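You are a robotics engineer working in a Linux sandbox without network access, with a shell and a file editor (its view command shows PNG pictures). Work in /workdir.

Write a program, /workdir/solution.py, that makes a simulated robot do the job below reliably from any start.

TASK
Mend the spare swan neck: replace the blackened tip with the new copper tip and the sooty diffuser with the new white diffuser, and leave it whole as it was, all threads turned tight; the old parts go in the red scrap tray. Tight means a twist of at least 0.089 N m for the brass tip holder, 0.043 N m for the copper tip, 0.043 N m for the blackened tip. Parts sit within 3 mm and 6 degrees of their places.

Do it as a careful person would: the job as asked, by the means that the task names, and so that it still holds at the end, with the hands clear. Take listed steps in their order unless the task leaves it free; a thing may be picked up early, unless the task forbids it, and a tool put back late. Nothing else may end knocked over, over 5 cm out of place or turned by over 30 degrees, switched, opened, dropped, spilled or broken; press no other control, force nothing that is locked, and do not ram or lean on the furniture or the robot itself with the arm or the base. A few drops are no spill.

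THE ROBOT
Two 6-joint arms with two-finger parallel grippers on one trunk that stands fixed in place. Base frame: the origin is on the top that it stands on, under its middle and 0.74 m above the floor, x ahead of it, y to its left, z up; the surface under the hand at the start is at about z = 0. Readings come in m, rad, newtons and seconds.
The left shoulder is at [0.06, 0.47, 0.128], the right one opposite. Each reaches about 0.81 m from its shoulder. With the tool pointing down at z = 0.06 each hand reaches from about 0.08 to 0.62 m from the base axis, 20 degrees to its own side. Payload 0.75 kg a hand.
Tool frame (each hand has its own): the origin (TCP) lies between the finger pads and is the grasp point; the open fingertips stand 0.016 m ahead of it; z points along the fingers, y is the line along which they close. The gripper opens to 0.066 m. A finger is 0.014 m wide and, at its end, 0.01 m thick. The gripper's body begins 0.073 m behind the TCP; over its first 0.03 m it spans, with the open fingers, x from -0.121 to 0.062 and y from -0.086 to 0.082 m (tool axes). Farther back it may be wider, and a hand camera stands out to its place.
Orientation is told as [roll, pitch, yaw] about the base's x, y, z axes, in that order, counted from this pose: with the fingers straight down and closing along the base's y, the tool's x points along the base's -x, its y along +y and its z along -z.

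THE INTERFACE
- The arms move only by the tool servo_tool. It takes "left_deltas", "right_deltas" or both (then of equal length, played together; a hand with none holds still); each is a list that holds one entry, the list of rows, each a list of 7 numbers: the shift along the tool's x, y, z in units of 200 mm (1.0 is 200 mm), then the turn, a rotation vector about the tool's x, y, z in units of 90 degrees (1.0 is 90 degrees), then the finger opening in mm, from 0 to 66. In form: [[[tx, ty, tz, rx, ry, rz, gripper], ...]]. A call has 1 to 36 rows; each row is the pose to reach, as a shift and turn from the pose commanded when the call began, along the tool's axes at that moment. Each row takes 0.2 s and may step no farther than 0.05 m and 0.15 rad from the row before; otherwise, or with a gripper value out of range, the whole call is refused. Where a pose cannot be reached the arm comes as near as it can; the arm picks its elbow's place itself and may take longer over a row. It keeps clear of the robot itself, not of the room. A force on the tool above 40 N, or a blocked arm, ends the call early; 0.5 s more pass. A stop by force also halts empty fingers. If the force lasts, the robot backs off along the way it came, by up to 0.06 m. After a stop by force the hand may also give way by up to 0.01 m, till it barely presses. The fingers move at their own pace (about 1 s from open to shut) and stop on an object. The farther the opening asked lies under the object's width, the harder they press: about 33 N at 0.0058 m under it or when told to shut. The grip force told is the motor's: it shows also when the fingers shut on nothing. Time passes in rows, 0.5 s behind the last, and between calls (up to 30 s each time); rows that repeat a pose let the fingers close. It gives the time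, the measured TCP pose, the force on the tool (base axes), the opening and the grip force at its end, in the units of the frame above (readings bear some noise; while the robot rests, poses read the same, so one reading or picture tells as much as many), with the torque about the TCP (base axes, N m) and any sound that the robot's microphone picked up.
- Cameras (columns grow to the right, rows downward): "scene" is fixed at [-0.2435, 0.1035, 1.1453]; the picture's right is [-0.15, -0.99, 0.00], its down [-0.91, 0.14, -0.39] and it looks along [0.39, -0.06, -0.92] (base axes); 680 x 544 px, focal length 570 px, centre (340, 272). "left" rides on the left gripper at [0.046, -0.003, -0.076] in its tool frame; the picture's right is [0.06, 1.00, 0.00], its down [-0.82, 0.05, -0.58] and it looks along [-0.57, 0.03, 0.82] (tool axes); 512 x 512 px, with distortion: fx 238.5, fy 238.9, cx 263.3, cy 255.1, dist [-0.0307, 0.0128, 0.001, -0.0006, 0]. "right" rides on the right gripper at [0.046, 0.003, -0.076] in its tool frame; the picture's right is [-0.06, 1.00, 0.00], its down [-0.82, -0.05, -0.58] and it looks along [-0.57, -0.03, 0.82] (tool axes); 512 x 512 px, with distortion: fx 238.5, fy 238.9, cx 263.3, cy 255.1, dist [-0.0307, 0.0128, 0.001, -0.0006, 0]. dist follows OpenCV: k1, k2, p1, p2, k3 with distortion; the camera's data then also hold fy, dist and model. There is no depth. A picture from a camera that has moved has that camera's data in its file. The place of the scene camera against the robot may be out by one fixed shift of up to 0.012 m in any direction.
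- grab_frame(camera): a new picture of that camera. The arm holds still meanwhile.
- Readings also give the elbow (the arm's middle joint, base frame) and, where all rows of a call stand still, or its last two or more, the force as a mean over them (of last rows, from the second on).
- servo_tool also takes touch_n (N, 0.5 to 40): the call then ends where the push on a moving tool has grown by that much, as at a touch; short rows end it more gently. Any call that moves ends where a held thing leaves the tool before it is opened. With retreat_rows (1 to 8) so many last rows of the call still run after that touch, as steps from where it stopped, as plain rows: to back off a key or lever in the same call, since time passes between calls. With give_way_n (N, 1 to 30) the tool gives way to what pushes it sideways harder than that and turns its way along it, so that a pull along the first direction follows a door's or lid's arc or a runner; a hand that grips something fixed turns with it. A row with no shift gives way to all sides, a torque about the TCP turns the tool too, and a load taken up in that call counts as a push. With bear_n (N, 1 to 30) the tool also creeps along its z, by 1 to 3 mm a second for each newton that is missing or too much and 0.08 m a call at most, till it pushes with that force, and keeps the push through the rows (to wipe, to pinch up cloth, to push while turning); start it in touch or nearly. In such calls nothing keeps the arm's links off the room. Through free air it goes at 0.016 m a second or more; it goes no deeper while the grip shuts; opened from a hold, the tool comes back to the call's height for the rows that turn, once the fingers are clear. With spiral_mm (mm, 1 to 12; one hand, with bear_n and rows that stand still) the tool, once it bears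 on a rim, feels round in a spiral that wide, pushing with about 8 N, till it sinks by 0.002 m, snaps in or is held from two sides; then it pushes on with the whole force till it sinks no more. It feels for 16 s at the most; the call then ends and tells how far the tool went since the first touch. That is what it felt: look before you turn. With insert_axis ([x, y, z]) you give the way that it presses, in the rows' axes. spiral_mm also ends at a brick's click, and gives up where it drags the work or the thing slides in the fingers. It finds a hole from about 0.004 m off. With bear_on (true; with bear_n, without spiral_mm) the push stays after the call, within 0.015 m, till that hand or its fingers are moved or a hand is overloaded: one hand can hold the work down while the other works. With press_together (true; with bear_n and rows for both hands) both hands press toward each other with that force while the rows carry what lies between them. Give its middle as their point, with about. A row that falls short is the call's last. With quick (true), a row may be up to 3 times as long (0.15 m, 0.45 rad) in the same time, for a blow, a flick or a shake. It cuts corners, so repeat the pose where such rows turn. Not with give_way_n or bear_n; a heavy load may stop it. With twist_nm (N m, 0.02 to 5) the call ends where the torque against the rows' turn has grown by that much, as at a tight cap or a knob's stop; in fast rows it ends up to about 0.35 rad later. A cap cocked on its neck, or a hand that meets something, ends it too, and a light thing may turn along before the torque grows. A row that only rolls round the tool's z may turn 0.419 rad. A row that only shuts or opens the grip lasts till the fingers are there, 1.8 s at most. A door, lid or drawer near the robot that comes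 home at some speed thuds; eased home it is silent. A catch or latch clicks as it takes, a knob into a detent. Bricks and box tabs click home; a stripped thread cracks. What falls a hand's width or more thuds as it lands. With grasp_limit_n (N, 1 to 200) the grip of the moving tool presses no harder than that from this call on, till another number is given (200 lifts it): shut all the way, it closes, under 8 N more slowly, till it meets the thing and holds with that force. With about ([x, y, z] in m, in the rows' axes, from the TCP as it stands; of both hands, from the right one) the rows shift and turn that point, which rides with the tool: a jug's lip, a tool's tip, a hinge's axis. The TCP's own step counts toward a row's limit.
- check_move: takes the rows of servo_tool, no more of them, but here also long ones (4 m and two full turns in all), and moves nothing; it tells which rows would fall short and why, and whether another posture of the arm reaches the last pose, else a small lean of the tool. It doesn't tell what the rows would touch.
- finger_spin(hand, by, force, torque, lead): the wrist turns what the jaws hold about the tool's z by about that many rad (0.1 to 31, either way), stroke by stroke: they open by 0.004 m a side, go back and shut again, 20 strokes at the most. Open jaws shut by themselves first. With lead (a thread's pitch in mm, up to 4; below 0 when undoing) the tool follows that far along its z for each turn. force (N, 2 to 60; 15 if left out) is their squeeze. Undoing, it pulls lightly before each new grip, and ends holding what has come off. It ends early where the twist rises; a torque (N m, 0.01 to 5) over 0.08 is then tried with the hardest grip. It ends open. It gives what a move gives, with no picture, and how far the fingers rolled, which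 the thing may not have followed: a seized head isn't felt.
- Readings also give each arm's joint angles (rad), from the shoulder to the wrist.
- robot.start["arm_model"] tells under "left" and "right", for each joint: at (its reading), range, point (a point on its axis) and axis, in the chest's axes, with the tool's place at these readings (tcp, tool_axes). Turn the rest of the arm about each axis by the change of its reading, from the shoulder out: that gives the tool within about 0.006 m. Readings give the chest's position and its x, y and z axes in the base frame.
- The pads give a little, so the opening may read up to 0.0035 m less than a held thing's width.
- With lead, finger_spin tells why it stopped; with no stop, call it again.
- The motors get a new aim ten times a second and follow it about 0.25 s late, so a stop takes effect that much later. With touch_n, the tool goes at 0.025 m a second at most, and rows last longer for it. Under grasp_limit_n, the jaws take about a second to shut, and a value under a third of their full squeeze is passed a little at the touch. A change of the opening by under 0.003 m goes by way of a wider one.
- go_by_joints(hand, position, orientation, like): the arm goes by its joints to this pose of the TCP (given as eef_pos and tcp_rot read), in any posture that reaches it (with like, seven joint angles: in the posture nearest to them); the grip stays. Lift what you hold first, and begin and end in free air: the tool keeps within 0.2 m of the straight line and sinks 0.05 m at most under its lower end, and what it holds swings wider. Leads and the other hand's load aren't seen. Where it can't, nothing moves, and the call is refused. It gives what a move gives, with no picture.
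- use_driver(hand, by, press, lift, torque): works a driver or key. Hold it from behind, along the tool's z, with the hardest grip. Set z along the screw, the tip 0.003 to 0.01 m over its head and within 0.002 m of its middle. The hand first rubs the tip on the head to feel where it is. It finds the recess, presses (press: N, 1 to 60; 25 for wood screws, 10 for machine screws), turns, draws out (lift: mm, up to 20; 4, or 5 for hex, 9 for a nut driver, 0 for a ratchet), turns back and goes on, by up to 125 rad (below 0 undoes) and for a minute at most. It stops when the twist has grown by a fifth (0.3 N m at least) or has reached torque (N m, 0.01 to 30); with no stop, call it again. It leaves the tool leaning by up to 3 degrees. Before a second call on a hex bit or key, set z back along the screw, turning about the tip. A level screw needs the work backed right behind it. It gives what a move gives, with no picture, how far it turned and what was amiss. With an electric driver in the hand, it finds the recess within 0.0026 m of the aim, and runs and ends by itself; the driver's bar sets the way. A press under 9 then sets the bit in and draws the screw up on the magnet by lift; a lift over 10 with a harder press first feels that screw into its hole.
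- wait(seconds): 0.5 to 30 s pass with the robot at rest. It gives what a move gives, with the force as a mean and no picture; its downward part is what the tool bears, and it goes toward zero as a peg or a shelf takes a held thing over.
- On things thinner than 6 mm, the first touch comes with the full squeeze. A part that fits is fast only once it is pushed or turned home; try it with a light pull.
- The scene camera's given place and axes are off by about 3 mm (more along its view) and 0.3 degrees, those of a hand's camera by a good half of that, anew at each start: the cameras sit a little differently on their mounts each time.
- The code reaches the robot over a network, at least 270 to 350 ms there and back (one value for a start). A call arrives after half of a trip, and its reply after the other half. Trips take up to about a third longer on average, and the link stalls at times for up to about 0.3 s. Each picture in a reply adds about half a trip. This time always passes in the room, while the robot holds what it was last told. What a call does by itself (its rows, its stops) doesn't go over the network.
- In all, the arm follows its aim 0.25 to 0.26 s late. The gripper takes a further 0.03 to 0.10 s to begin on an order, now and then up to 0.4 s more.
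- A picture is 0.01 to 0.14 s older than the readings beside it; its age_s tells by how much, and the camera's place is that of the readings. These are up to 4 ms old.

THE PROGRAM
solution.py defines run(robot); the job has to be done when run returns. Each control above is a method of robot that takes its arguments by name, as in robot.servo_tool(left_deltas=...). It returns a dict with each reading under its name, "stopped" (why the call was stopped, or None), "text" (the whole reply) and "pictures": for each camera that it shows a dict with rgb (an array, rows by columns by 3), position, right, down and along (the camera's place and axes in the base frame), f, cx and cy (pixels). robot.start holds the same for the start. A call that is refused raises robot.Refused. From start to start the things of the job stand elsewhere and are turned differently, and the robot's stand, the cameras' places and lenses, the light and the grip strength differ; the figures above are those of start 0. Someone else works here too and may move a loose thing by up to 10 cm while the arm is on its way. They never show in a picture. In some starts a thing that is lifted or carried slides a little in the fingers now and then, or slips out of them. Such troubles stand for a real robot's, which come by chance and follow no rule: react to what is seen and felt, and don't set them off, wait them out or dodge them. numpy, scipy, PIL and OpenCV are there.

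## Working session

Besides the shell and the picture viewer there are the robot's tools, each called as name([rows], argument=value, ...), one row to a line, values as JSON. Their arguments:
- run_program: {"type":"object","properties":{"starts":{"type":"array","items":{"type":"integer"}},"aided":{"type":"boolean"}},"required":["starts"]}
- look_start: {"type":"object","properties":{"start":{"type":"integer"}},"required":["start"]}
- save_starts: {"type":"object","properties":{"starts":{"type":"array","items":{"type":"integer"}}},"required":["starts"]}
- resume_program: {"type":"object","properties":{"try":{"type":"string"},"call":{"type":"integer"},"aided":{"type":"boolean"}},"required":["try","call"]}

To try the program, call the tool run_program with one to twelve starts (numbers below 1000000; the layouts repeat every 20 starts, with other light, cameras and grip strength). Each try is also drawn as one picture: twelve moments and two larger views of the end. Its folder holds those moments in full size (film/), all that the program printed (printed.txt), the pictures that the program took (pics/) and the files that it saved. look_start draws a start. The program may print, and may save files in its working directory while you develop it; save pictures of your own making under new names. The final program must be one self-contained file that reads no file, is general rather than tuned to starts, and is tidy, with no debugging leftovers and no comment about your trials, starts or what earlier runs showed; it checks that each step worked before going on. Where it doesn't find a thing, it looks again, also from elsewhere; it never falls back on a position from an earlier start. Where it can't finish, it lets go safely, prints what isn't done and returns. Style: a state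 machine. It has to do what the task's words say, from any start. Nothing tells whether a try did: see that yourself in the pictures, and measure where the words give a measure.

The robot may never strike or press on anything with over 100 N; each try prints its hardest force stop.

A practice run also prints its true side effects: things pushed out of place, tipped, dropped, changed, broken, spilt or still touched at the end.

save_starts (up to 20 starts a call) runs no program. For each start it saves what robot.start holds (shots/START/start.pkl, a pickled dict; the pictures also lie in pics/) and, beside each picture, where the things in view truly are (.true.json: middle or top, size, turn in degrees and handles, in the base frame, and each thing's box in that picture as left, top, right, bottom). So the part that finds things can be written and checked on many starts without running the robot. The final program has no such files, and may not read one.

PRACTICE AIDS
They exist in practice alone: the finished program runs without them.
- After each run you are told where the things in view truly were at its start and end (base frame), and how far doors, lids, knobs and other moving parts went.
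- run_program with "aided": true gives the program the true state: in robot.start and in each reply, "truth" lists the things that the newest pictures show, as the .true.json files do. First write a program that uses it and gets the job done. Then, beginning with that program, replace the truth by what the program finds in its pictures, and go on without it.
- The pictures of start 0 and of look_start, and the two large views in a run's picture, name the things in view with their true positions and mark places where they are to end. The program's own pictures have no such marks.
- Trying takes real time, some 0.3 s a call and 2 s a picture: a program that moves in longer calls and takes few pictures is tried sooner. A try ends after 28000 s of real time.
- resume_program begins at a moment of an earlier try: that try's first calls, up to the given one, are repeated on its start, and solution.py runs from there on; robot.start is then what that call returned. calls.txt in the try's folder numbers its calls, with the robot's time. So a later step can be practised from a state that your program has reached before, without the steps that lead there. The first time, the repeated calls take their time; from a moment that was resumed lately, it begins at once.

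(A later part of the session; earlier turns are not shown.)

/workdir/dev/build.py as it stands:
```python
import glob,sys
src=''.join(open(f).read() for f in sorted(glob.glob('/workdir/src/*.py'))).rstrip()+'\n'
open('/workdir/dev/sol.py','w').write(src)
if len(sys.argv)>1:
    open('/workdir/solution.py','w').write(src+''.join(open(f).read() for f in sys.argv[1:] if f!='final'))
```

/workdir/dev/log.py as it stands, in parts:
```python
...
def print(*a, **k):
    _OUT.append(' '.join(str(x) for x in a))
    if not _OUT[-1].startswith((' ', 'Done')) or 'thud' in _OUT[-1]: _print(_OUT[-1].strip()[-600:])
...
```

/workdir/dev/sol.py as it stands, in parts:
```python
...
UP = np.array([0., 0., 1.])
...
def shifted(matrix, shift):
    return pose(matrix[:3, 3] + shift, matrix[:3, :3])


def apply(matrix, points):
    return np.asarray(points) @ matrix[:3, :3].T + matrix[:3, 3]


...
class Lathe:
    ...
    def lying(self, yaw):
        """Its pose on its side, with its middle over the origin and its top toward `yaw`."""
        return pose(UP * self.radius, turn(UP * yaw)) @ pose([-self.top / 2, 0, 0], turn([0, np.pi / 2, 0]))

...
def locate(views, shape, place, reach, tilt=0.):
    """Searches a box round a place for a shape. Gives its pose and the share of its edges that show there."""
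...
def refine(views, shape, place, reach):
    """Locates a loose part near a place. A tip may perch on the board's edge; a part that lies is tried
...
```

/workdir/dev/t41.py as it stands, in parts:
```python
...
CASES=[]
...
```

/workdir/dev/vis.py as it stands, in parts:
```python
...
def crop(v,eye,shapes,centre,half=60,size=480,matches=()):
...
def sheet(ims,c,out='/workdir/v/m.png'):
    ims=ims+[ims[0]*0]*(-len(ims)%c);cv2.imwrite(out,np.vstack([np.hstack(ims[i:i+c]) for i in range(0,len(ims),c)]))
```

```bash
cd /workdir; cat src/c_view.py src/d_chain.py
```

```text
# ---------------------------------------------------------------------------------------- pictures


def sample(image, pixels):
    flat = np.asarray(pixels, np.float32).reshape(-1, 2)
    padded = np.resize(flat, (-(-len(flat) // 1024), 1024, 2))
    values = cv2.remap(image, padded, None, cv2.INTER_LINEAR)
    return values.reshape(-1, *image.shape[2:])[:len(flat)].reshape(pixels.shape[:-1] + image.shape[2:])


def camera_pose(picture):
    return pose(picture['position'], squared_up([picture['right'], picture['down'], picture['along']]))


def table_colour(colours):
    """The table is the coolest of the bright, plain surfaces in a picture."""
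    bright = colours[colours.sum(1) >= np.percentile(colours.sum(1), 65)]
    plain = bright[bright.max(1) < np.minimum(1.35 * bright.min(1), 253)]
    plain = plain if len(plain) else bright
    warmth = plain[:, 0] / plain[:, 2]
    return np.median(plain[warmth < np.percentile(warmth, 20) + .02], 0)


class View:
    """One picture. Its methods take `eye`, the camera's pose in the frame of what is looked at."""

    def __init__(self, picture, joints, opening):
        self.joints, self.fingers = joints, Fingers(opening)
        self.tool = self.camera = None
        self.focal = np.array([picture['f'], picture.get('fy', picture['f'])])
        self.centre = np.array([picture['cx'], picture['cy']])
        self.lens = np.array(picture.get('dist', np.zeros(5)), float)
        rgb = picture['rgb'].astype(np.float32) + 2
        rgb /= table_colour(cv2.resize(rgb, None, fx=.125, fy=.125, interpolation=cv2.INTER_AREA).reshape(-1, 3))
        self.rgb = rgb / np.maximum(rgb.mean(-1, keepdims=True) / 1.15, 1)  # the table reads 1; highlights are dimmed
        self.smooth = cv2.GaussianBlur(self.rgb, (0, 0), .9)
        self.clear = np.zeros(rgb.shape[:2], np.float32)
        self.clear[4:-4, 4:-4] = 1

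    def eye(self, place):
        return inv(place) @ self.camera

    def cover(self, corners):
        """Leaves a polygon of the picture out of account."""
        covered = cv2.fillPoly(np.zeros(self.clear.shape, np.uint8), [corners.round().astype(np.int32)], 1)
        self.clear[cv2.dilate(covered, np.ones((7, 7))) > 0] = 0

    def cover_fingers(self, mount):
        for side, sign in zip(self.fingers.sides, (-1, 1)):
            outer, tip, heel, inner = self.project(mount, side)
            far = [self.centre[0] + sign * 2000, 900]
            self.cover(np.array([4 * outer - 3 * tip, tip, heel, 4 * inner - 3 * heel, far]))

    def cover_shape(self, eye, shape):
        pixels = self.project(eye, shape.hull)
        self.cover(cv2.convexHull(np.float32(pixels))[:, 0])

    def mask(self, colour):
        return colour(*np.moveaxis(self.smooth, -1, 0)).astype(np.float32) * self.clear

    def project(self, eye, points):
        local = (points - eye[:3, 3]) @ eye[:3, :3]
        x, y = np.moveaxis(local[..., :2] / np.maximum(local[..., 2:], 1e-3), -1, 0).clip(-2, 2)
        k1, k2, p1, p2, k3 = self.lens
        r = x * x + y * y
        bulge = 1 + r * (k1 + r * (k2 + r * k3))
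        bent = [x * bulge + 2 * p1 * x * y + p2 * (r + 2 * x * x),
                y * bulge + 2 * p2 * x * y + p1 * (r + 2 * y * y)]
        return np.stack(bent, -1) * self.focal + self.centre

    def outline(self, eye, shape):
        """The shape's edge points with their pixels and their outward normals in the picture."""
        points, tangents, outward = shape.edges(eye[:3, 3])
        pixels = self.project(eye, points)
        normals = unit(self.project(eye, points + 1e-4 * unit(tangents)) - pixels)[:, ::-1] * [1, -1]
        outward = self.project(eye, points + 1e-4 * outward) - pixels
        return points, pixels, normals * np.where((normals * outward).sum(1) < 0, -1, 1)[:, None]

    def step(self, inner, outer, tint):
        """How strongly two colours differ: in the way that the tint asks for, or else in hue above all."""
        change = outer - inner
        if tint is None:
            change = 5 * change - 4.15 * change.mean(-1, keepdims=True)
            return norm(change, axis=-1) / (norm(outer + inner, axis=-1) / 2 + .3)
        return change @ unit(np.array(tint, np.float32))

    def support(self, eye, shape, shifts, width=1.3):
        """For each shift of the shape, how well its edges lie on edges of the picture (0 to 1)."""
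        points, _, normals = self.outline(eye, shape)
        some = slice(None, None, len(points) // 90 + 1)
        pixels = self.project(eye, points[some] + shifts[:, None])
        inner, outer = (sample(self.smooth, pixels + normals[some] * side) for side in (-width, width))
        strength = self.step(inner, outer, shape.tint).clip(0)
        strength = strength / (strength + .12)
        if isinstance(shape, Fingers):
            return strength.mean(1)
        seen = sample(self.clear, pixels)
        return (strength * seen).sum(1) / np.maximum(seen.sum(1), .6 * seen.shape[1])

    def match(self, eye, shape, reach):
        """Pairs the shape's edge points with the nearest strong edges within `reach` pixels."""
        points, pixels, normals = self.outline(eye, shape)
        offsets = span(reach + 2.5, .5)
        lines = sample(self.rgb, pixels[:, None] + normals[:, None] * offsets[:, None])
        rises = self.step(lines[:, 3:-7], lines[:, 7:-3], shape.tint)
        best = (rises * (1 - .3 * (offsets[5:-5] / reach) ** 2)).argmax(1)
        rows = np.arange(len(points))
        window = lines[rows[:, None], best[:, None] + np.arange(1, 10)]
        contrast = window[:, 6] - window[:, 2] if shape.tint is None else np.array([shape.tint])
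        slope = (np.diff(window, axis=1) * contrast[:, None]).sum(2).clip(0) ** 2
        offset = offsets[best + 5] + slope @ np.arange(-1.75, 2, .5) / (slope.sum(1) + 1e-12)
        found = pixels + normals * offset[:, None]
        seen = (sample(self.clear, pixels) > .9) | isinstance(shape, Fingers)
        good = seen & (rises[rows, best] > .05)
        return Match(self, points[good], found[good], normals[good], max(seen.sum(), len(points) / 2, 1))


class Match:
    """Edge points of a shape, paired with edges in a picture."""

    def __init__(self, view, points, pixels, normals, sought):
        self.view, self.points, self.pixels, self.normals, self.sought = view, points, pixels, normals, sought

    def errors(self, eye):
        return ((self.view.project(eye, self.points) - self.pixels) * self.normals).sum(1)

    def share(self, eye):
        """The share of the sought edge points that lie on an edge."""
        return (abs(self.errors(eye)) < .8).sum() / self.sought


def fit(views, shape, place, spread, reaches=(3, 2, 1.5), start=np.zeros(6)):
    """Moves a shape, by about `spread` at most, till its outline fits. Gives its pose and its matches."""
    x = start
    for reach in reaches:
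        matches = [view.match(view.eye(place @ nudge(x)), shape, reach) for view in views]
        x = robust_fit(lambda y: np.concatenate([match.errors(match.view.eye(place @ nudge(y))) for match in matches]),
                       x, np.add(spread, 1e-6), rounds=3, scale=reach / 5)
    return place @ nudge(x), matches


def locate(views, shape, place, reach, tilt=0.):
    """Searches a box round a place for a shape. Gives its pose and the share of its edges that show there."""
    nearest = min(norm(view.eye(place)[:3, 3] - shape.top * UP) for view in views)
    pixel = nearest / views[0].focal[0]
    shifts = grid(*[span(half, 1.3 * pixel * size) for half, size in zip(reach, (1, 1, 1.5))])
    scores = np.concatenate([sum(view.support(view.eye(place), shape, some) for view in views)
                             for some in np.array_split(shifts, len(shifts) // 2000 + 1)])
    spread = np.r_[np.divide(reach, 2), np.ones(2) * tilt, 0]
    place, matches = fit(views, shape, place, spread, start=np.r_[shifts[scores.argmax()], 0, 0, 0])
    return place, np.mean([match.share(match.view.eye(place)) for match in matches])


def scan(view, shape, colour, tiles, postures):
    """Searches a picture for a part in any of these postures. `tiles` are patches of points that it may
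    rest on. Gives the likeliest poses, each with its share of edges."""
    mask, candidates = view.mask(colour), []
    middles = tiles[:, tiles.shape[1] // 2]
    seen = norm(middles - view.camera[:3, 3], axis=1) < .42
    for (tile, middle), posture in itertools.product(zip(tiles[seen], middles[seen]), postures):
        place = shifted(posture, middle)
        eye, shifts = view.eye(place), (tile - middle) @ place[:3, :3]
        inside, beside = (sample(mask, view.project(eye, shifts[:, None] + points)).mean(1)
                          for points in (shape.body, shape.flanks(eye[:3, 3])))
        likely = inside - .8 * beside > .35
        if likely.any():
            scores = (inside - .8 * beside)[likely] * view.support(eye, shape, shifts[likely])
            candidates.append((scores.max(), place @ pose(shifts[likely][scores.argmax()])))
    candidates.sort(key=lambda candidate: -candidate[0])
    return [refine([view], shape, place, .003) for _, place in candidates[:5]]


def refine(views, shape, place, reach):
    """Locates a loose part near a place. A tip may perch on the board's edge; a part that lies is tried
    both ways round."""
    depth = .004 if len(views) > 1 else .001
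    if is_upright(place):
        perches = shape is TIP and len(views) > 1
        return locate(views, shape, place, (reach, reach, .016 if perches else 1.5 * depth), .05 * perches)
    for box in (depth, reach, max(reach, shape.top / 5)), (depth / 2, .001, .004):
        ways = place, place @ pose(UP * shape.top, turn([np.pi, 0, 0]))
        place, share = max((locate(views, shape, way, box, (.1, .02)) for way in ways), key=lambda result: result[1])
    return place, share


def box_candidates(view, box, around, reach, count=3):
    """The likeliest poses of a box on the table within `reach` of a place, from its colour."""
    cell, rim = .004, 27
    steps = span(reach + rim * cell, cell)
    cells = (grid(steps, steps, [box.middle[2]]) + around).reshape(len(steps), -1, 3)
    coloured = sample(view.mask(box.colour), view.project(view.camera, cells))
    cells = cells[rim:-rim, rim:-rim]
    offsets, half = grid(*[span(rim * cell, cell)] * 2, [0]), (box.high - box.low) / 2
    yaws, scores = np.radians(np.arange(0, 180, 6)), []
    for yaw in yaws:
        beyond = (abs(offsets @ turn(UP * yaw)) - half)[:, :2].max(1).reshape(2 * rim + 1, -1)
        inside, border = beyond < 0, (beyond > .003) & (beyond < .015)
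        kernel = np.float32(inside / inside.sum() - border / border.sum())
        scores.append(cv2.matchTemplate(coloured, kernel, cv2.TM_CCORR))
    scores, found = np.array(scores), []
    while len(found) < count and scores.max() > .3:
        yaw, row, column = np.unravel_index(scores.argmax(), scores.shape)
        found.append(pose(cells[row, column], turn(UP * yaws[yaw])) @ pose(-box.middle))
        scores[:, norm(cells - cells[row, column], axis=-1) < .06] = 0
    return found


def half_turned(box, place):
    return place @ pose(2 * box.middle * [1, 1, 0], turn(UP * np.pi))


def is_drawing(view, plate):
    """The leaflet has pictures of the plate. They have cream paper round them."""
    pixels = view.project(view.eye(plate), ROUND_PLATE)
    return sample(view.mask(is_warm), pixels).sum() > .27 * sample(view.clear, pixels).sum()


def spot_box(view, box, around, reach, tilt=0.):
    """The pose of a box in one picture, or None. `tilt` allows for a camera whose pose is only roughly known."""
    best, most = None, .53
    for place in box_candidates(view, box, around, reach):
        place, (match,) = fit([view], box, place, [.02, .02, tilt / 8, tilt, tilt, .2], (7, 5, 3, 2))
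        share = match.share(view.eye(place))
        if share > most and not (box is PLATE and is_drawing(view, place)):
            best, most = place, share
    if box is PLATE and best is not None:
        blue = view.mask(is_blue)
        ways = best, half_turned(box, best)
        return min(ways, key=lambda way: sample(blue, view.project(view.eye(way), ABOVE_PLATE)).mean())
    return best


def refit_box(view, box, place):
    """Follows a box that has shifted a little at most. Gives its pose and the share of its edges that show."""
    place, (match,) = fit([view], box, place, [.002, .002, 0, 0, 0, .1], (5, 3, 2))
    return place, match.share(view.eye(place))


def covered_area(view, tray):
    """How much of the tray's inside does not look red, in square metres."""
    cell = .001
    pixels = view.project(view.eye(tray), grid(span(.055, cell), span(.04, cell), [.016]))
    return (sample(view.clear, pixels) - sample(view.mask(is_red), pixels)).sum() * cell ** 2


def spot_leaflet(views):
    """The pose of the leaflet, which leans back behind the work, from where its cream paper ends."""
    foot, side = span(.2, .025), np.arange(.01, .1, .015)
    inside, outside = (np.r_[grid([0], foot, [margin]), grid([0], [margin - .212, .212 - margin], side)]
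                       for margin in (.006, -.006))
    shifts, found = grid(np.arange(.25, .45, .005), span(.12, .008) - .06, [0]), []
    masks = [(view, view.mask(is_warm)) for view in views]
    for yaw in span(.35, .035):
        rotation = turn(UP * yaw) @ turn([0, .56, 0])
        scores = sum(sign * sample(mask, view.project(view.camera, shifts[:, None] + points @ rotation.T)).mean(1)
                     for view, mask in masks for points, sign in ((inside, 1), (outside, -1)))
        found.append((scores.max(), pose(shifts[scores.argmax()], rotation)))
    return max(found, key=lambda result: result[0])[1]


# --------------------------------------------------------------------------------------------- arm

JOINTS = [0, 1, 3, 4, 5, 6]
ROLL = np.eye(6)[5]
BENDING = [-.026, .017]


class Chain:
    """The right arm's kinematics, and how the true tool lies against the one that the motors read."""

    def __init__(self, start):
        model, chest = start['arm_model']['right'], np.array(start['chest position'])
        self.home = np.array(model['at'])[JOINTS]
        self.points = np.array(model['point'])[JOINTS] + chest
        self.axes = unit(np.array(model['axis'])[JOINTS])
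        self.tool = pose(model['tcp'] + chest, squared_up(model['tool_axes']))
        self.shoulder = self.points[1]
        self.errors = np.zeros(8)  # six joint offsets, then how shoulder and elbow bend under the arm's weight

    def links(self, joints):
        """The tool's pose, and a point and the axis of each joint."""
        moved, points, axes = np.eye(4), [], []
        for point, axis, angle in zip(self.points, self.axes, joints - self.home):
            points.append(apply(moved, point))
            axes.append(moved[:3, :3] @ axis)
            rotation = turn(axis * angle)
            moved = moved @ pose(point - rotation @ point, rotation)
        return moved @ self.tool, np.array(points), np.array(axes)

    def forward(self, joints):
        return self.links(joints)[0]

    def solve(self, target, joints):
        for _ in range(30):
            tool, points, axes = self.links(joints)
            slopes = np.r_[np.cross(axes, tool[:3, 3] - points).T, axes.T]
            step = np.linalg.solve(slopes, np.r_[target[:3, 3] - tool[:3, 3], turn_between(tool, target)])
            joints = joints + step / max(1, abs(step).max() / .4)
            if abs(step).max() < 1e-6:
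                break
        return joints

    def levers(self, joints):
        """How far upper arm, forearm and hand each reach out, seen from above."""
        tool, points, axes = self.links(joints)
        return np.diff([points[1], points[2], points[4], tool[:3, 3]], axis=0) @ np.cross(axes[1], UP)

    def bend(self, joints, errors):
        upper, fore, _ = self.levers(joints)
        return errors[:6] + [0, errors[6] * (upper + fore), errors[7] * fore, 0, 0, 0]

    def true_pose(self, joints, errors=None):
        return self.forward(joints + self.bend(joints, self.errors if errors is None else errors))

    def joints_for(self, target, near):
        """The joint readings at which the true tool is at the target."""
        true = self.solve(target, near)
        return true - self.bend(true - self.bend(true, self.errors), self.errors)

    def lag(self, joints):
        """How far the soft joints sag below their command, and how far friction holds them back."""
        levers = self.levers(joints)
        sag = np.array([0, levers @ [.063, .047, .018], levers @ [0, .021, .008], 0, levers[2] * .025, 0])
        return sag, np.array([.004, .018 + .85 * abs(sag[1]), .015, .004, .008, .005]) / 2


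def read_pose(reply):
    return pose(reply['right_eef_pos'], Rotation.from_euler('xyz', reply['right_tcp_rot']).as_matrix() @ FINGERS_DOWN)


def read_joints(chain, reply):
    return chain.solve(read_pose(reply), np.array(reply['right_joint angles'])[JOINTS])
```

```bash
cd /workdir; cat src/e_arm.py src/f_sight.py src/g_bench.py; cat dev/log.py
```

```text
class Trouble(Exception):
    """A step has not worked."""


class Slipped(Trouble):
    """The part has left the fingers."""


class Arm:
    """The right arm. Its targets are joint readings; `stance` gives them for a true pose of the tool."""

    def __init__(self, robot):
        self.robot, self.reply, self.chain = robot, robot.start, Chain(robot.start)
        self.opening = 66.
        self.command = None  # the joints last commanded, unknown after a stop
        self.least_width = 0.  # fingers that read less than this have lost their part

    @property
    def joints(self):
        return read_joints(self.chain, self.reply)

    @property
    def tool(self):
        return self.chain.true_pose(self.joints)

    @property
    def width(self):
        return self.reply['right_width']

    def azimuth(self, point):
        return np.arctan2(*(point - self.chain.shoulder)[1::-1])

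    def stance(self, point, roll=0., lean=0., held=(0, 0, 0), bank=0.):
        """Puts `held`, a point of the tool frame, at `point`. The fingers point down, rolled clockwise out
        of the arm's plane, leaning forward (away from the camera) and banked to one side."""
        azimuth = self.azimuth(point)
        rotation = turn(UP * (azimuth - roll)) @ turn([bank, 0, 0]) @ turn([0, -lean, 0]) @ FINGERS_DOWN
        target = pose(point - rotation @ held, rotation)
        return self.chain.joints_for(target, np.array([azimuth, .2, 1.4, 0, 1.5, roll]))

    def offset(self, joints, shift):
        return self.chain.joints_for(shifted(self.chain.true_pose(joints), shift), joints)

    def line(self, start, end, step):
        """Joints along a straight line of the tool, in steps that one row can take."""
        joints = np.r_[start[:5], 0]
        first, last = self.chain.forward(joints), self.chain.forward(np.r_[end[:5], 0])
        shift, swing, roll = last[:3, 3] - first[:3, 3], turn_between(first, last), end[5] - start[5]
        count = int(np.ceil(max(1, norm(shift) / step, (norm(swing) + abs(roll)) / .11)))
        path = []
        for share in np.arange(1, count + 1) / count:
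            joints = self.chain.solve(pose(first[:3, 3] + share * shift, turn(share * swing) @ first[:3, :3]), joints)
            path.append(joints + ROLL * (start[5] + share * roll))
        return path

    def rows(self, path):
        if self.command is None:
            self.relax()
        origin = inv(self.chain.forward(self.command))
        moves = [origin @ self.chain.forward(joints) for joints in path]
        return [[np.r_[move[:3, 3] / .2, turn_between(np.eye(3), move) / (np.pi / 2), self.opening].tolist()
                 for move in moves]]

    def reaches(self, *targets):
        """Whether the arm can go through these targets without meeting the robot or the end of a joint."""
        path, start = [], self.joints
        for target in targets:
            leg, start = self.line(start, target, .03), target
            path += leg[::-1][::len(leg) // 5 + 1][::-1]
        commands = [joints - self.chain.lag(joints)[0] for joints in path]
        return 'every row is in reach' in self.robot.check_move(right_deltas=self.rows(commands))['text']

    def relax(self):
        """Commands the pose that the arm is in, so that it presses on nothing."""
        command = self.joints - self.chain.lag(self.joints)[0]
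        tool = self.chain.forward(command)
        self.reply = self.robot.go_by_joints(
            hand='right', position=tool[:3, 3].tolist(), like=np.insert(command, 2, 0).tolist(),
            orientation=Rotation.from_matrix(tool[:3, :3] @ FINGERS_DOWN).as_euler('xyz').tolist())
        self.command = command

    def play(self, path, **limits):
        """Sends these commands, and tells whether they ran to their end."""
        for first in range(0, len(path), 36):
            part = path[first:first + 36]
            self.reply = self.robot.servo_tool(right_deltas=self.rows(part), **limits)
            stop, short = self.reply['stopped'], 'out of reach' in self.reply['text']
            self.command = None if stop or short else part[-1]
            if self.least_width and (self.width < self.least_width or 'left the tool' in (stop or '')):
                raise Slipped('the part has slipped out of the fingers')
            if short or stop and not limits:
                raise Trouble(f'the arm was held up ({stop or "out of reach"})')
            if stop:
                return False
        return True

    def fingers(self, opening):
        """Opens the fingers to so many metres; 0 grips with the whole force."""
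        self.opening, self.least_width = opening * 1000, 0.
        self.reply = self.robot.servo_tool(right_deltas=[[[0.] * 6 + [self.opening]] * 2])
        if self.reply['stopped']:
            self.command = None

    def glide(self, target, step=.03, **limits):
        """Goes straight to a target, leading each joint by its sag and its friction."""
        previous, sense, path = self.joints, np.zeros(6), []
        for joints in self.line(previous, target, step):
            sense, previous = np.clip(sense + (joints - previous) / .002, -1, 1), joints
            sag, friction = self.chain.lag(joints)
            path.append(joints - sag + sense * friction)
        return self.play(path if limits else path + [path[-1]] * 2 + [target - sag], **limits)

    def settle(self, target, step=.01, strict=True):
        """Repeats a glide till the tool rests within a fraction of a millimetre of the target. Unless
        `strict`, some millimetres will do where it comes no nearer."""
        for attempt in range(12 if strict else 5):
            self.glide(target, step)
            miss = self.tool[:3, 3] - self.chain.true_pose(target)[:3, 3]
            if norm(miss * [1, 1, .6]) < .0006 + .00005 * attempt:
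                return
        if strict or norm(miss) > .005:
            raise Trouble('the hand does not come to its place')

    def backed(self, joints, height):
        """The stance that lies so much higher, back along the fingers if they lean."""
        along = self.chain.true_pose(joints)[:3, 2]
        return self.offset(joints, height * (UP if along[2] < -.99 else along / min(along[2], -.5)))

    def rise(self, height, step=.01):
        self.glide(self.backed(self.joints, height), step)

    def roll(self, angle, rise=0., rate=.14, **limits):
        """Turns the tool clockwise about its own axis, which stays where it was commanded."""
        if self.command is None:
            self.relax()
        change = self.offset(self.command, UP * rise) - self.command + ROLL * angle
        count = int(np.ceil(max(1, abs(angle) / rate)))
        return self.play([self.command + change * (row + 1) / count for row in range(count)], **limits)


# ------------------------------------------------------------------------------------------- sight


class Sight:
    """The right hand's camera, and the calibration that its pictures give."""

    def __init__(self, arm):
        self.arm = arm
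        self.mount = inv(read_pose(arm.reply)) @ camera_pose(arm.reply['pictures']['right'])

    def aim(self, view):
        view.tool = self.arm.chain.true_pose(view.joints)
        view.camera = view.tool @ self.mount
        view.cover_fingers(self.mount)

    def look(self):
        view = View(self.arm.robot.grab_frame(camera='right')['pictures']['right'], self.arm.joints, self.arm.width)
        self.aim(view)
        return view

    def find_mount(self, views):
        """Finds the camera's place on the tool from where the fingers show."""
        shifts = grid(*[span(.006, .00075)] * 3)
        scores = sum(view.support(self.mount, view.fingers, shifts, 2) for view in views)
        given, x = self.mount, np.r_[-shifts[scores.argmax()] @ self.mount[:3, :3], 0, 0, 0]
        for reach in (4, 3, 2):
            matches = [view.match(given @ nudge(x), view.fingers, reach) for view in views]
            x = robust_fit(lambda y: np.concatenate([match.errors(given @ nudge(y)) for match in matches]),
                           x, [.007] * 3 + [.005] * 3)
        self.mount = given @ nudge(x)

    def calibrate(self, views, neck, board):
        """Fits the arm's errors, the camera's mount and the poses of neck and board to these views."""
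        chain, mount, shapes = self.arm.chain, self.mount, (PLATE, BOARD, Stack((NECK, 0), (SHROUD, .112)))
        places, pairs = [], []
        for index, (box, rough) in enumerate(((PLATE, neck), (BOARD, board))):
            spots = [(view, spot_box(view, box, rough[:3, 3] * [1, 1, 0], .09, tilt=.1)) for view in views]
            spots = [(view, place) for view, place in spots if place is not None]
            if len(spots) < 4:
                raise Trouble('the neck or the board shows in too few pictures')
            way = max((place[:3, 0] for _, place in spots), key=lambda x: sum(x @ place[:3, 0] for _, place in spots))
            spots = [(view, place if place[:3, 0] @ way > 0 else half_turned(box, place)) for view, place in spots]
            pairs += [(index, view.match(view.eye(place), box, 2)) for view, place in spots]
            places.append(on_table(*np.median([place[:2, 3] for _, place in spots], 0), np.arctan2(way[1], way[0])))
        fingers = [view.match(mount, view.fingers, 2) for view in views]

        def unpack(x):
            plate, spares = (place @ nudge(np.insert(y, 3, [0, 0])) for place, y in zip(places, x[14:].reshape(2, 4)))
            cameras = {view: chain.true_pose(view.joints, x[:8]) @ mount @ nudge(x[8:14]) for view in views}
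            return (plate, spares, plate), cameras

        def residuals(x):
            poses, cameras = unpack(x)
            return np.concatenate([match.errors(inv(poses[index]) @ cameras[match.view]) for index, match in pairs]
                                  + [match.errors(mount @ nudge(x[8:14])) for match in fingers])

        spread = [.02] + [.15] * 5 + [.003] * 2 + [.006] * 3 + [.009] * 3 + [.15, .15, .01, .6] * 2
        x = usual = np.r_[np.zeros(6), BENDING, np.zeros(14)]
        for scale in (20, 2):
            x = robust_fit(residuals, x, spread, usual, rounds=3, scale=scale)
        for reach in (4, 3, 2):
            poses, cameras = unpack(x)
            pairs = [(index, view.match(inv(poses[index]) @ cameras[view], shape, reach))
                     for view in views for index, shape in enumerate(shapes)]
            x = robust_fit(residuals, x, spread, usual, rounds=2, scale=reach / 5)
        poses, cameras = unpack(x)
        for index in range(len(shapes)):
            shares = [match.share(inv(poses[index]) @ cameras[match.view]) for shape, match in pairs if shape == index]
            if np.greater(shares, .4).sum() < 5:
                raise Trouble('the pictures of neck and board do not agree')
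        chain.errors, self.mount = x[:8], mount @ nudge(x[8:14])
        for view in views:
            self.aim(view)
        return poses[:2]


# ------------------------------------------------------------------------------------------- bench

ON_NECK, LOOSE, HELD, LOST, SCRAPPED = 'on the neck', 'loose', 'in the hand', 'lost', 'in the tray'
FULL_TURN = 2 * np.pi
TABLE_EDGE = -.77  # the least y that the hand goes to


class Part:
    """`seat` is the height of its foot on the neck and `entry` the height at which the foot first meets
    its mate. `grip` is the height of the TCP over the foot, `width` what the fingers read on it, and
    `twist` the torque that it is turned to."""

    def __init__(self, name, shape, colour, site, seat, entry, grip, width, pitch=0., twist=0.):
        self.name, self.shape, self.colour, self.site = name, shape, colour, site
        self.seat, self.entry, self.grip, self.width = seat, entry, grip, width
        self.pitch, self.twist = pitch, twist
        self.level = seat  # the height of its foot while it is on the neck
        self.place = None  # the pose of its foot: in the base frame, or in the tool frame while it is held


def hand_points(opening):
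    """Points on the gripper and the wrist in the tool frame, and the room that each should have."""
    back, across, out, side = grid(np.arange(0, .09, .005), [-1, 0, 1], [0, 1], [-1, 1]).T
    fingers = np.c_[across * (.007 + .22 * back), side * (opening / 2 + out * (.01 + .45 * back)), .016 - back]
    body = np.concatenate([grid(np.linspace(-.121, front, 15), np.linspace(-.086, .086, 13), [depth])
                           for front, depth in ((.062, -.073), (.075, -.11), (.075, -.15))])
    body = np.r_[body, grid(span(.05, .025), span(.05, .025), [-.19, -.23, -.27])]
    return np.r_[fingers, body], np.r_[.0015 + .08 * back, np.full(len(body), .008)]


class Bench:
    """What is known of the things on the table."""

    def __init__(self):
        tip = dict(seat=.164, entry=.168, grip=.025, width=.0085, pitch=.001, twist=.1)
        diffuser = dict(seat=.128, entry=.15, grip=.0205, width=.0182)
        self.old_diffuser = Part('sooty diffuser', DIFFUSER, is_dark, ON_NECK, **diffuser)
        self.new_diffuser = Part('white diffuser', DIFFUSER, is_white, LOOSE, **diffuser)
        self.holder = Part('tip holder', HOLDER, is_brass, ON_NECK, .144, .149, .023, .0136, .00125, .165)
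        self.old_tip = Part('blackened tip', TIP, is_dark, ON_NECK, **tip)
        self.new_tip = Part('copper tip', TIP, is_copper, LOOSE, **tip)
        self.shroud = Part('shroud', SHROUD, is_warm, ON_NECK, .112, .144, .053, .0266)
        self.parts = self.old_diffuser, self.new_diffuser, self.holder, self.old_tip, self.new_tip, self.shroud
        self.neck = self.board = self.tray = self.leaflet = None
        self.scrap_area = 0.  # how much of the tray's floor the old parts cover

    def place(self, part):
        """The pose of a part that is not in the hand. The holder's flats face along its y."""
        return self.neck @ pose(UP * part.level, turn(UP * np.pi / 2)) if part.site == ON_NECK else part.place

    def stack(self):
        parts = [part for part in self.parts if part.site == ON_NECK]
        if self.shroud in parts:
            parts = [self.shroud]
        return Stack((NECK, 0), *[(part.shape, part.level) for part in parts])

    def summit(self):
        return self.neck[2, 3] + self.stack().top

    def ground(self, points):
        """The points under these on which a part can rest: on the table, the board, the plate or in the tray."""
        level = np.full(points.shape[:-1], self.board[2, 3])
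        for box, place, height in ((BOARD, self.board, .02), (PLATE, self.neck, .02), (TRAY, self.tray, .004)):
            local = apply(inv(place), points) * [1, 1, 0] + UP * box.middle[2] / 2
            level[box.distance(local) < 0] += height
        return points * [1, 1, 0] + level[..., None] * UP

    def tiles(self):
        """Patches of all the points that a part may rest on, in front of the leaflet and beside it."""
        middles = grid(np.arange(-.025, .6, .05), np.arange(-.725, .3, .05), [0])
        middles = middles[LEAFLET.distance(apply(inv(self.leaflet), middles)) > -.005]
        return self.ground(middles[:, None] + grid(span(.025, .0025), span(.025, .0025), [0]))

    def distance(self, points, without=None):
        """How far each point is from the nearest thing on the table."""
        boxes = [(PLATE, self.neck), (CLAMP, self.neck), (TUBE, self.neck), (NECK.bounds, self.neck),
                 (BOARD, self.board), (TRAY, self.tray), (LEAFLET, self.leaflet)]
        for part in self.parts:
            if part is not without and part.site in (ON_NECK, LOOSE):
                boxes.append((part.shape.bounds, self.place(part)))
        return np.min([box.distance(apply(inv(place), points)) for box, place in boxes if place is not None], 0)

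    def room(self, tool, opening, without=None):
        """How much room the hand has to spare in this pose. It is to stay over the table."""
        points, needed = hand_points(opening)
        points = apply(tool, points)
        gaps = self.distance(points, without), points[:, 2] - self.board[2, 3] + .002, points[:, 1] - TABLE_EDGE
        return (np.min(gaps, 0) - needed).min()




# ---- dev wrapper
import pickle as _pk, traceback as _tb, time as _time
np.set_printoptions(precision=1, suppress=True, linewidth=200)
_LOG, _IMS, _J = [], [], []
_OUT, _print = [], print
def print(*a, **k):
    _OUT.append(' '.join(str(x) for x in a))
    if not _OUT[-1].startswith((' ', 'Done')) or 'thud' in _OUT[-1]: _print(_OUT[-1].strip()[-600:])
class _Rec:
    def __init__(s, r): s.r = r; s.start = r.start; s.Refused = r.Refused; _LOG.append(('start', {}, r.start))
    def __getattr__(s, n):
        def f(**kw):
            o = getattr(s.r, n)(**kw); _LOG.append((n, kw, o))
            for l in o['text'].split('\n'):
                if 'heard' in l or 'sound' in l: print('      [%d] %s' % (len(_LOG) - 1, l[:120]))
            return o
        return f
def _crop(v, sh, P, text, size=320):
    eye = v.eye(P); px = v.outline(eye, sh)[1]
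    c = (px.min(0) + px.max(0)) / 2; half = max(14, (px.max(0) - px.min(0)).max() * .65); k = size / (2 * half)
    M = np.array([[k, 0, -(c[0] - half) * k], [0, k, -(c[1] - half) * k]])
    im = cv2.warpAffine(np.clip(v.rgb[..., ::-1] * 200, 0, 255).astype(np.uint8), M, (size, size), flags=cv2.INTER_CUBIC)
    for q, s in zip(px, sample(v.clear, px)): cv2.circle(im, tuple((M @ np.r_[q, 1] * 16).astype(int)), 10, (0, 255, 0) if s > .9 else (0, 0, 255), -1, cv2.LINE_AA, 4)
    cv2.putText(im, text, (3, 16), 0, .5, (0, 255, 255), 1); _IMS.append(im)
_locate, _FITS = locate, []
def locate(views, shape, place, reach, tilt=0.):
    import sys
    P, share = _locate(views, shape, place, reach, tilt); who = sys._getframe(1).f_code.co_name.replace('<genexpr>', 'refine')
    if 'scan' not in [f.name for f in _tb.extract_stack()] and not (who == 'look' and reach[2] > .01 and share < _FITS[-1][5] + .1):
        d = (inv(place) @ P)
        print('    %s [%d] at %s moved %s tilt %s share %.2f' % (who, len(_LOG) - 1, P[:3, 3] * 1000, d[:3, 3] * 1000, np.degrees(P[:2, 2]), share))
        _FITS.append((who, [v.n for v in views], [v.camera for v in views], [n for n in ('TIP', 'HOLDER', 'DIFFUSER', 'SHROUD') if globals()[n] is shape] or [([n for n in ('NECK', 'TIP', 'HOLDER', 'DIFFUSER', 'SHROUD') if globals()[n] is s][0], h) for s, h in shape.layers], P, share, _J[0].sight.mount))
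        try: _crop(views[-1], shape, P, '%d %s %.2f' % (len(_LOG) - 1, who, share))
        except Exception as e: print('crop', e)
    return P, share
def _wrap(cls, name, after):
    f = getattr(cls, name)
    def g(s, *a, **k):
        n = len(_LOG); r = f(s, *a, **k); after(s, r, n); return r
    g.__name__ = name; setattr(cls, name, g)
def _truth():
    T = {}
    for n, kw, o in _LOG:
        for t in o.get('truth', []): T[t['name']] = t
    return ' '.join('%s%s/%d/%d' % (k[:5], np.round(np.array(t['centre']) * 1000).astype(int), t['yaw'], t['tilt']) for k, t in T.items() if 'centre' in t and 'tilt' in t and k[:4] not in ('neck', 'spar'))
_SNAP = {}
def _state(s, r, n):
    a = s.arm; _SNAP[len(_LOG) - 1] = _pk.dumps(([(p.site, p.place, p.level) for p in s.bench.parts], s.bench.leaflet, s.bench.scrap_area, s.bench.neck, s.bench.board, s.bench.tray, a.chain.errors, s.sight.mount, len(s.plan), a.opening, a.command, a.least_width, getattr(r, '__name__', None)))
    print('  [%d] t=%.0f -> %s  tool %s w %.4f %s' % (len(_LOG) - 1, s.arm.reply['clock'], getattr(r, '__name__', r), s.arm.tool[:3, 3] * 1000, s.arm.width, _truth() if getattr(r, '__name__', '') in ('next_step', 'lift', 'grip_loose') else ''))
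for _n in 'survey find grip_mounted grip_loose secure unscrew lift park scrap mount screw check recover stand_up'.split():
    if hasattr(Job, _n): _wrap(Job, _n, _state)
_wrap(Job, 'tighten', lambda s, r, n: print('    tighten', r, ' '.join('%.0f' % (o['right_wrist_torque'][2] * 100) for _, _, o in _LOG[n:])))
_wrap(Job, 'lower', lambda s, r, n: print('    lower left %.1f calls %d' % (r * 1000, len(_LOG) - n), [bool(o['stopped']) for _, _, o in _LOG[n:]]))
_wrap(Job, 'set_down', lambda s, r, n: print('    set_down', [round(o['right_eef_pos'][2] * 1000, 1) for _, _, o in _LOG[n:]], _LOG[-1][2]['right_ft_force']))
_wrap(Job, 'comes_away', lambda s, r, n: print('    pull', r, [round(o['right_eef_pos'][2] * 1000, 1) for _, _, o in _LOG[n - 1:] if 'right_eef_pos' in o]))
_wrap(Job, 'look_at_tray', lambda s, r, n: print('    tray area %.0f' % (r * 1e6), s.bench.tray[:3, 3] * 1000))
_wrap(Job, 'candidates', lambda s, r, n: print('    candidates [%d]' % (n - 1), [(np.round(p[:3, 3] * 1000).tolist(), np.round(p[:3, 2], 1).tolist()) for p in r[:3]]))
_wrap(Job, 'choose_grip', lambda s, r, n: print('    grip', len(_LOG) - n, np.round(r[0], 2).tolist(), 'z', np.round(s.arm.chain.true_pose(r[0])[:3, 2], 2).tolist(), 'room %.1f' % (1000 * s.bench.room(s.arm.chain.true_pose(r[0]), s.part.width + .016, s.part))))
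_wrap(Arm, 'settle', lambda s, r, n: len(_LOG) - n > 5 and print('    settle', len(_LOG) - n))
_wrap(Sight, 'look', lambda s, r, n: setattr(r, 'n', len(_LOG) - 1))
_wrap(Sight, 'calibrate', lambda s, r, n: print('    errors', np.degrees(s.arm.chain.errors), r[0][:3, 3] * 1000, r[1][:3, 3] * 1000))
def _resume(rec):
    if 'RESUME' not in globals(): return None
    d, k = '/workdir/runs/%s/' % RESUME[0], RESUME[1]; snap = _pk.load(open(d + 'snap.pkl', 'rb')); now = rec.start
    _LOG[:] = _pk.load(open(d + 'log.pkl', 'rb'))[:k + 1]; rec.start = _LOG[0][2]; _SNAP.update({j: v for j, v in snap.items() if j <= k})
    if 'right_eef_pos' in now: _LOG[k] = _LOG[k][:2] + (now,)
    return _pk.loads(snap[k])
def run(robot):
    rec = _Rec(robot); old = _resume(rec)
    job = Job(rec); _J.append(job)
    if old:
        parts, b.leaflet, b.scrap_area, b.neck, b.board, b.tray, a.chain.errors, job.sight.mount, left, a.opening, a.command, a.least_width, name = (b := job.bench) and (a := job.arm) and old
        for part, (site, place, level) in zip(b.parts, parts): part.site, part.place, part.level = site, place, level
        job.plan.insert(0, (b.new_tip, job.park, 'move tip')); job.plan = job.plan[len(job.plan) - left:]; job.surveyed = True; job.part, job.goal, _ = job.plan[0]
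        a.reply = [o for _, _, o in _LOG if 'right_eef_pos' in o][-1]; job.survey = getattr(job, name, None)
    try: globals().get('main', Job.run)(job)
    except Exception: print(_tb.format_exc())
    print('cpu %.0f calls %d pics %d' % (_time.process_time(), len(_LOG), sum(n == 'grab_frame' for n, _, _ in _LOG)))
    open('detail.txt', 'w').write('\n'.join(_OUT) + '\n')
    _pk.dump(_SNAP, open('snap.pkl', 'wb')); _pk.dump((job.arm.chain.errors, job.sight.mount, job.bench.neck, job.bench.board, job.bench.tray, job.bench.leaflet), open('cal.pkl', 'wb'))
    _pk.dump(_LOG, open('log.pkl', 'wb')); _pk.dump(_FITS, open('fits.pkl', 'wb'))
    for k in range(0, len(_IMS), 24):
        ims = _IMS[k:k + 24]; ims += [ims[0] * 0] * (-len(ims) % 6)
        cv2.imwrite('fits%d.png' % (k // 24), np.vstack([np.hstack(ims[i:i + 6]) for i in range(0, len(ims), 6)]))
```

```bash
cd /workdir; cat dev/t41.py; echo ------; cat dev/rp.py; echo -----; cat dev/t36.py; echo ----; cat dev/x1.py; echo ----; cat dev/t26.py; cat dev/vis.py; ls runs | tail -30; df -h /workdir | tail -1
```

```text
from rp import *
import sol
# which way round: two close views of lying parts, started from both ways
CASES=[]
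for n in ('039_start3','039_start10','039_start19','035_start2','035_start4','035_start6','035_start13','035_start14','035_start18'):
    R=Run(n);b=R.job.bench;off=np.r_[(b.board[:2,3]-R.truth(30)['spares board']['centre'][:2]),0];seen=set()
    for i,k in zip(R.pics,R.pics[1:]):
        a,c=R.reply(i),R.reply(k)
        if k-i==2 and abs(a['right_joint angles'][6]-1)<.2 and abs(c['right_joint angles'][6]+1)<.2 and a['right_eef_pos'][2]<.23:
            for name,sh in (('nickel gas shroud',SHROUD),('copper tip',TIP),('brass tip holder',HOLDER)):
                T=R.truth(k).get(name)
                if T and abs(T['tilt']-90)<8 and norm(np.subtract(T['centre'],a['right_eef_pos'])[:2])<.07 and (name,T['centre'][0]) not in seen:
                    seen.add((name,T['centre'][0]));CASES.append((n,name,sh,[R.view(i),R.view(k)],np.array(T['centre'])+off,T['yaw'],b.board[2,3]))
if __name__=='__main__':
  for n,name,sh,vs,c,yaw,z in CASES:
    o=''
    for y in (yaw-90,yaw+90):
        P=shifted(sh.lying(np.radians(y+4)),[c[0]+.003,c[1]-.002,z+round((c[2]-sh.radius)/.02)*.02]);Q,s=refine(vs,sh,P,.01)
        Q2,s2=locate(vs,sh,Q@pose(UP*sh.top,turn([np.pi,0,0])),(.002,.001,.004),(.1,.02))
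        o+=' | %.2f vs %.2f dir %.0f off %s'%(s,s2,(np.degrees(np.arctan2(Q[1,2],Q[0,2]))-yaw+180)%360-180,np.round((apply(Q,UP*sh.top/2)-c)*1000))
    print(n,name[:6],vs[0].n,o)
------
from vis import *
import pickle,os,time,sys
np.set_printoptions(precision=2,suppress=True,linewidth=220)
LAY=pickle.load(open('/workdir/dev/layouts.pkl','rb'))
class Rep:
    Refused=KeyError
    def __init__(s,L): s.L=L;s.i=0;s.start=L[0][2]
    def __getattr__(s,n):
        def f(**kw):
            s.i+=1;assert s.L[s.i][0]==n,(s.i,n,s.L[s.i][0]);return s.L[s.i][2]
        return f
class Run:
    def __init__(s,name):
        d=f'/workdir/runs/{name}/';s.L=pickle.load(open(d+'log.pkl','rb'));s.job=j=Job(Rep(s.L));s.F=pickle.load(open(d+'fits.pkl','rb'))
        if not os.path.exists(d+'cal.pkl'):
            j.survey();pickle.dump((j.arm.chain.errors,j.sight.mount,j.bench.neck,j.bench.board,j.bench.tray),open(d+'cal.pkl','wb'))
        j.arm.chain.errors,j.sight.mount,j.bench.neck,j.bench.board,j.bench.tray,*rest=pickle.load(open(d+'cal.pkl','rb'));j.bench.leaflet=rest[0] if rest else pose([.35,-.07,0],turn([0,.56,0]))
        s.pics=[i for i,(n,_,_) in enumerate(s.L) if n=='grab_frame']
    def reply(s,i):
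        while 'right_eef_pos' not in s.L[i][2]: i-=1
        return s.L[i][2]
    def view(s,i):
        j=s.job;j.arm.reply=s.reply(i);j.robot.i=i-1;v=j.sight.look();v.n=i;return v
    def truth(s,i):
        T={}
        for n,kw,o in s.L[:i+1]:
            for t in o.get('truth',[]): T[t['name']]=t
        return T
    def show(s,ids,c=3,size=512):
        ims=[]
        for i in ids:
            im=cv2.resize(s.L[i][2]['pictures']['right']['rgb'][...,::-1].copy(),(size,size));cv2.putText(im,str(i),(5,20),0,.7,(0,255,255),2);ims.append(im)
        sheet(ims,c)
-----
from rp import *
# dry test of the planning code on a logged calibration
R=Run('035_start6');j=R.job;b=j.bench;j.surveyed=True;j.arm.reply=R.reply(80);j.arm.reaches=lambda *a:True
b.new_diffuser.place=b.board@pose([0,0,.02]);b.new_tip.place=pose([.1,-.37,-.002])
for part in (b.shroud,b.new_tip,b.holder,b.new_diffuser):
    j.part=part;j.goal=j.mount;old=part.site,part.place;part.site=LOOSE
    for P in [pose([.27,-.45,b.board[2,3]])]+[shifted(part.shape.lying(y),[x,yy,b.board[2,3]]) for x,yy,y in ((.4,-.5,-2+0+np.pi+4-.09),(.3,-.4,0),(.3,-.4,3),(.3,-.284,.82),(.28,-.2,1.5),(.3,-.16,0))]:
        part.place=P;t=time.process_time()
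        try: g,h=j.choose_grip(part.width+.016);T=j.arm.chain.true_pose(g);print(part.name,P[:3,3],g,T[:3,2],'%.1f'%(1e3*b.room(T,part.width+.016,part)),'%.1fs'%(time.process_time()-t))
        except Trouble as e: print(part.name,P[:3,3],e)
    part.site,part.place=old
----

def main(job):
    arm, b = job.arm, job.bench
    job.survey(); rng = np.random.default_rng(int(b.neck[0, 3] * 1e5))
    for part in (b.shroud, b.new_diffuser, b.new_tip):
        try:
            job.plan[0] = (part, job.park, '')
            state = job.find
            while state != job.park: state = state()
            job.travel(job.carrying(np.array([rng.uniform(.22, .28), rng.uniform(-.45, -.2), .2 if part is b.shroud else .12]), 0))
            job.let_go(LOOSE); part.site = SCRAPPED
        except Trouble as t: print(t)
    arm.fingers(.066)
    for x, y, roll in [(.27, -.45, 0), (.27, -.3, .6), (.36, -.48, 1.5), (.2, -.2, -1.3), (.36, -.48, -1.5), (.22, -.2, 1.3)]:
        job.look_from(np.array([x, y, .26]), roll)
    for name in ('shroud', 'white', 'copper'):
        p = np.array([t['centre'] for _, _, o in _LOG for t in o.get('truth', []) if name in t['name']][-1])
        if p[2] < 0 or p[0] < .1 or (p[0] > .28 and p[1] > -.36): continue
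        for roll in (1., -1.):
            arm.glide(arm.stance(job.above(p, .14 if p[1] < -.26 else .21), roll)); job.sight.look()
        arm.rise(.1)
    print(_truth())
----
from rp import *
ims=[]
for s in map(int,sys.argv[2:]):
    R=Run(f'035_start{s}');b=R.job.bench;off=np.r_[(b.board[:2,3]-R.truth(999)['spares board']['centre'][:2]),-.002]
    part,name={'s':(b.shroud,'nickel gas shroud'),'t':(b.new_tip,'copper tip'),'d':(b.new_diffuser,'white diffuser')}[sys.argv[1]]
    T=R.truth(999)[name];c=np.array(T['centre'])+off;print(s,name,T['centre'],T['tilt'])
    for n in [i for i in R.pics if abs(R.reply(i)['right_width']-.066)<.002 and i>60][:6]:
        v=R.view(n);vis=sample(v.clear,v.project(v.camera,c)[None])[0]>.9
        tiles=b.ground(TABLE)
        o='   %d vis %d d %.2f tiles %d'%(n,vis,norm(c-v.camera[:3,3]),len(tiles))
        for postures in ([np.eye(4)],[part.shape.lying(y) for y in np.arange(0,np.pi,np.pi/15)]):
            t=time.process_time();F=scan(v,part.shape,part.colour,tiles,postures);t=time.process_time()-t
            ok=[norm(apply(P,UP*part.shape.top/2)-c)<.012 for P,_ in F]
            o+=' | %.1fs true %.2f false %.2f'%(t,max([f[1] for f,k in zip(F,ok) if k],default=0),max([f[1] for f,k in zip(F,ok) if not k],default=0))
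            if any(ok) and T['tilt']==90 and len(postures)>1: P=max([f for f,k in zip(F,ok) if k],key=lambda f:f[1])[0];o+=' yaw %.0f'%np.degrees(np.arctan2(P[1,2],P[0,2]))
        print(o)
from sol import *
def crop(v,eye,shapes,centre,half=60,size=480,matches=()):
    u=v.project(eye,np.array(centre,float)).round().astype(int);k=size/(2*half)
    M=np.array([[k,0,-(u[0]-half)*k+(k-1)/2],[0,k,-(u[1]-half)*k+(k-1)/2]])
    im=cv2.warpAffine(np.clip(v.rgb[...,::-1]*200,0,255).astype(np.uint8),M,(size,size),flags=cv2.INTER_CUBIC)
    for sh,P in shapes:
        for q in v.outline(inv(P)@eye,sh)[1]: cv2.circle(im,tuple((M@np.r_[q,1]*16).astype(int)),12,(0,255,0),-1,cv2.LINE_AA,4)
    for m in matches:
        for q in m.pixels: cv2.circle(im,tuple((M@np.r_[q,1]*16).astype(int)),10,(255,0,255),-1,cv2.LINE_AA,4)
    return im
def sheet(ims,c,out='/workdir/v/m.png'):
    ims=ims+[ims[0]*0]*(-len(ims)%c);cv2.imwrite(out,np.vstack([np.hstack(ims[i:i+c]) for i in range(0,len(ims),c)]))
032_start6
033_start0
033_start1
033_start10
033_start19
033_start3
033_start5
033_start7
033_start9
034_start1
035_start13
035_start14
035_start18
035_start2
035_start4
035_start6
036_start0
036_start1
036_start11
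036_start19
036_start3
036_start5
037_start19
038_start1
039_start1
039_start10
039_start15
039_start19
039_start3
039_start8
/dev/vda        252G  4.8G   77G   6% /
```

```bash
cd /workdir; python3 dev/build.py; cd dev; time python3 t41.py
```

```text
039_start3 nickel 53  | 0.93 vs 0.67 dir -90 off [ 0. -1. -3.] | 0.93 vs 0.67 dir -90 off [ 0. -1. -3.]
039_start3 nickel 80  | 0.83 vs 0.54 dir -90 off [-0. -3. -3.] | 0.83 vs 0.54 dir -90 off [-0. -3. -3.]
039_start3 nickel 689  | 0.53 vs 0.50 dir 94 off [ 2. -0. -3.] | 0.53 vs 0.50 dir 94 off [ 2. -0. -3.]
039_start3 nickel 756  | 0.83 vs 0.45 dir -90 off [ 0. -1. -3.] | 0.83 vs 0.45 dir -90 off [ 0. -1. -3.]
039_start10 copper 389  | 0.87 vs 0.69 dir 91 off [ 4.  2. -2.] | 0.87 vs 0.69 dir 91 off [ 4.  2. -2.]
039_start10 copper 410  | 0.89 vs 0.69 dir 91 off [ 4.  3. -1.] | 0.89 vs 0.69 dir 91 off [ 4.  3. -1.]
039_start10 copper 430  | 0.89 vs 0.72 dir -89 off [ 4.  3. -0.] | 0.89 vs 0.72 dir -89 off [ 4.  3. -0.]
039_start10 copper 469  | 0.91 vs 0.66 dir -89 off [ 8.  3. -1.] | 0.91 vs 0.66 dir -89 off [ 8.  3. -1.]
039_start19 copper 52  | 0.87 vs 0.71 dir -90 off [-1.  1. -1.] | 0.87 vs 0.71 dir -90 off [-1.  1. -1.]
035_start4 copper 107  | 0.67 vs 0.56 dir 92 off [ 2.  1. -6.] | 0.67 vs 0.56 dir 92 off [ 2.  1. -6.]
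035_start6 copper 72  | 0.92 vs 0.63 dir 91 off [ 2.  1. -1.] | 0.92 vs 0.63 dir 91 off [ 2.  1. -1.]
035_start13 nickel 116  | 0.92 vs 0.56 dir 92 off [7. 5. 0.] | 0.92 vs 0.56 dir 92 off [7. 5. 0.]
035_start14 nickel 104  | 0.92 vs 0.65 dir 89 off [ 3. -3. -2.] | 0.92 vs 0.65 dir 89 off [ 3. -3. -2.]
035_start18 nickel 92  | 0.96 vs 0.69 dir 90 off [-1.  1. -2.] | 0.96 vs 0.69 dir 90 off [-1.  1. -2.]
real	0m18.549s
user	0m12.488s
sys	0m6.544s
```

```bash
cd /workdir/dev; cat > t45.py <<'E'
from t41 import *
n,name,sh,vs,c,yaw,z=CASES[2]
P=shifted(sh.lying(np.radians(yaw+90+4)),[c[0]+.003,c[1]-.002,z]);Q,s=refine(vs,sh,P,.01)
P2=shifted(sh.lying(np.radians(yaw+90)),[c[0],c[1],z]);Q2,s2=locate(vs,sh,P2,(.002,.002,.004),(.1,.02));print(s,s2,Q2[:3,2],Q[:3,2],apply(Q2,UP*.042)-c)
sheet([crop(v,v.camera,[(sh,q)],c,70) for q in (Q,Q2) for v in vs],2)
E
python3 t45.py
```

```text
0.5337837837837838 0.8713228534657106 [-0.24  0.97  0.  ] [-0.3   0.95  0.  ] [-0. -0. -0.]
```

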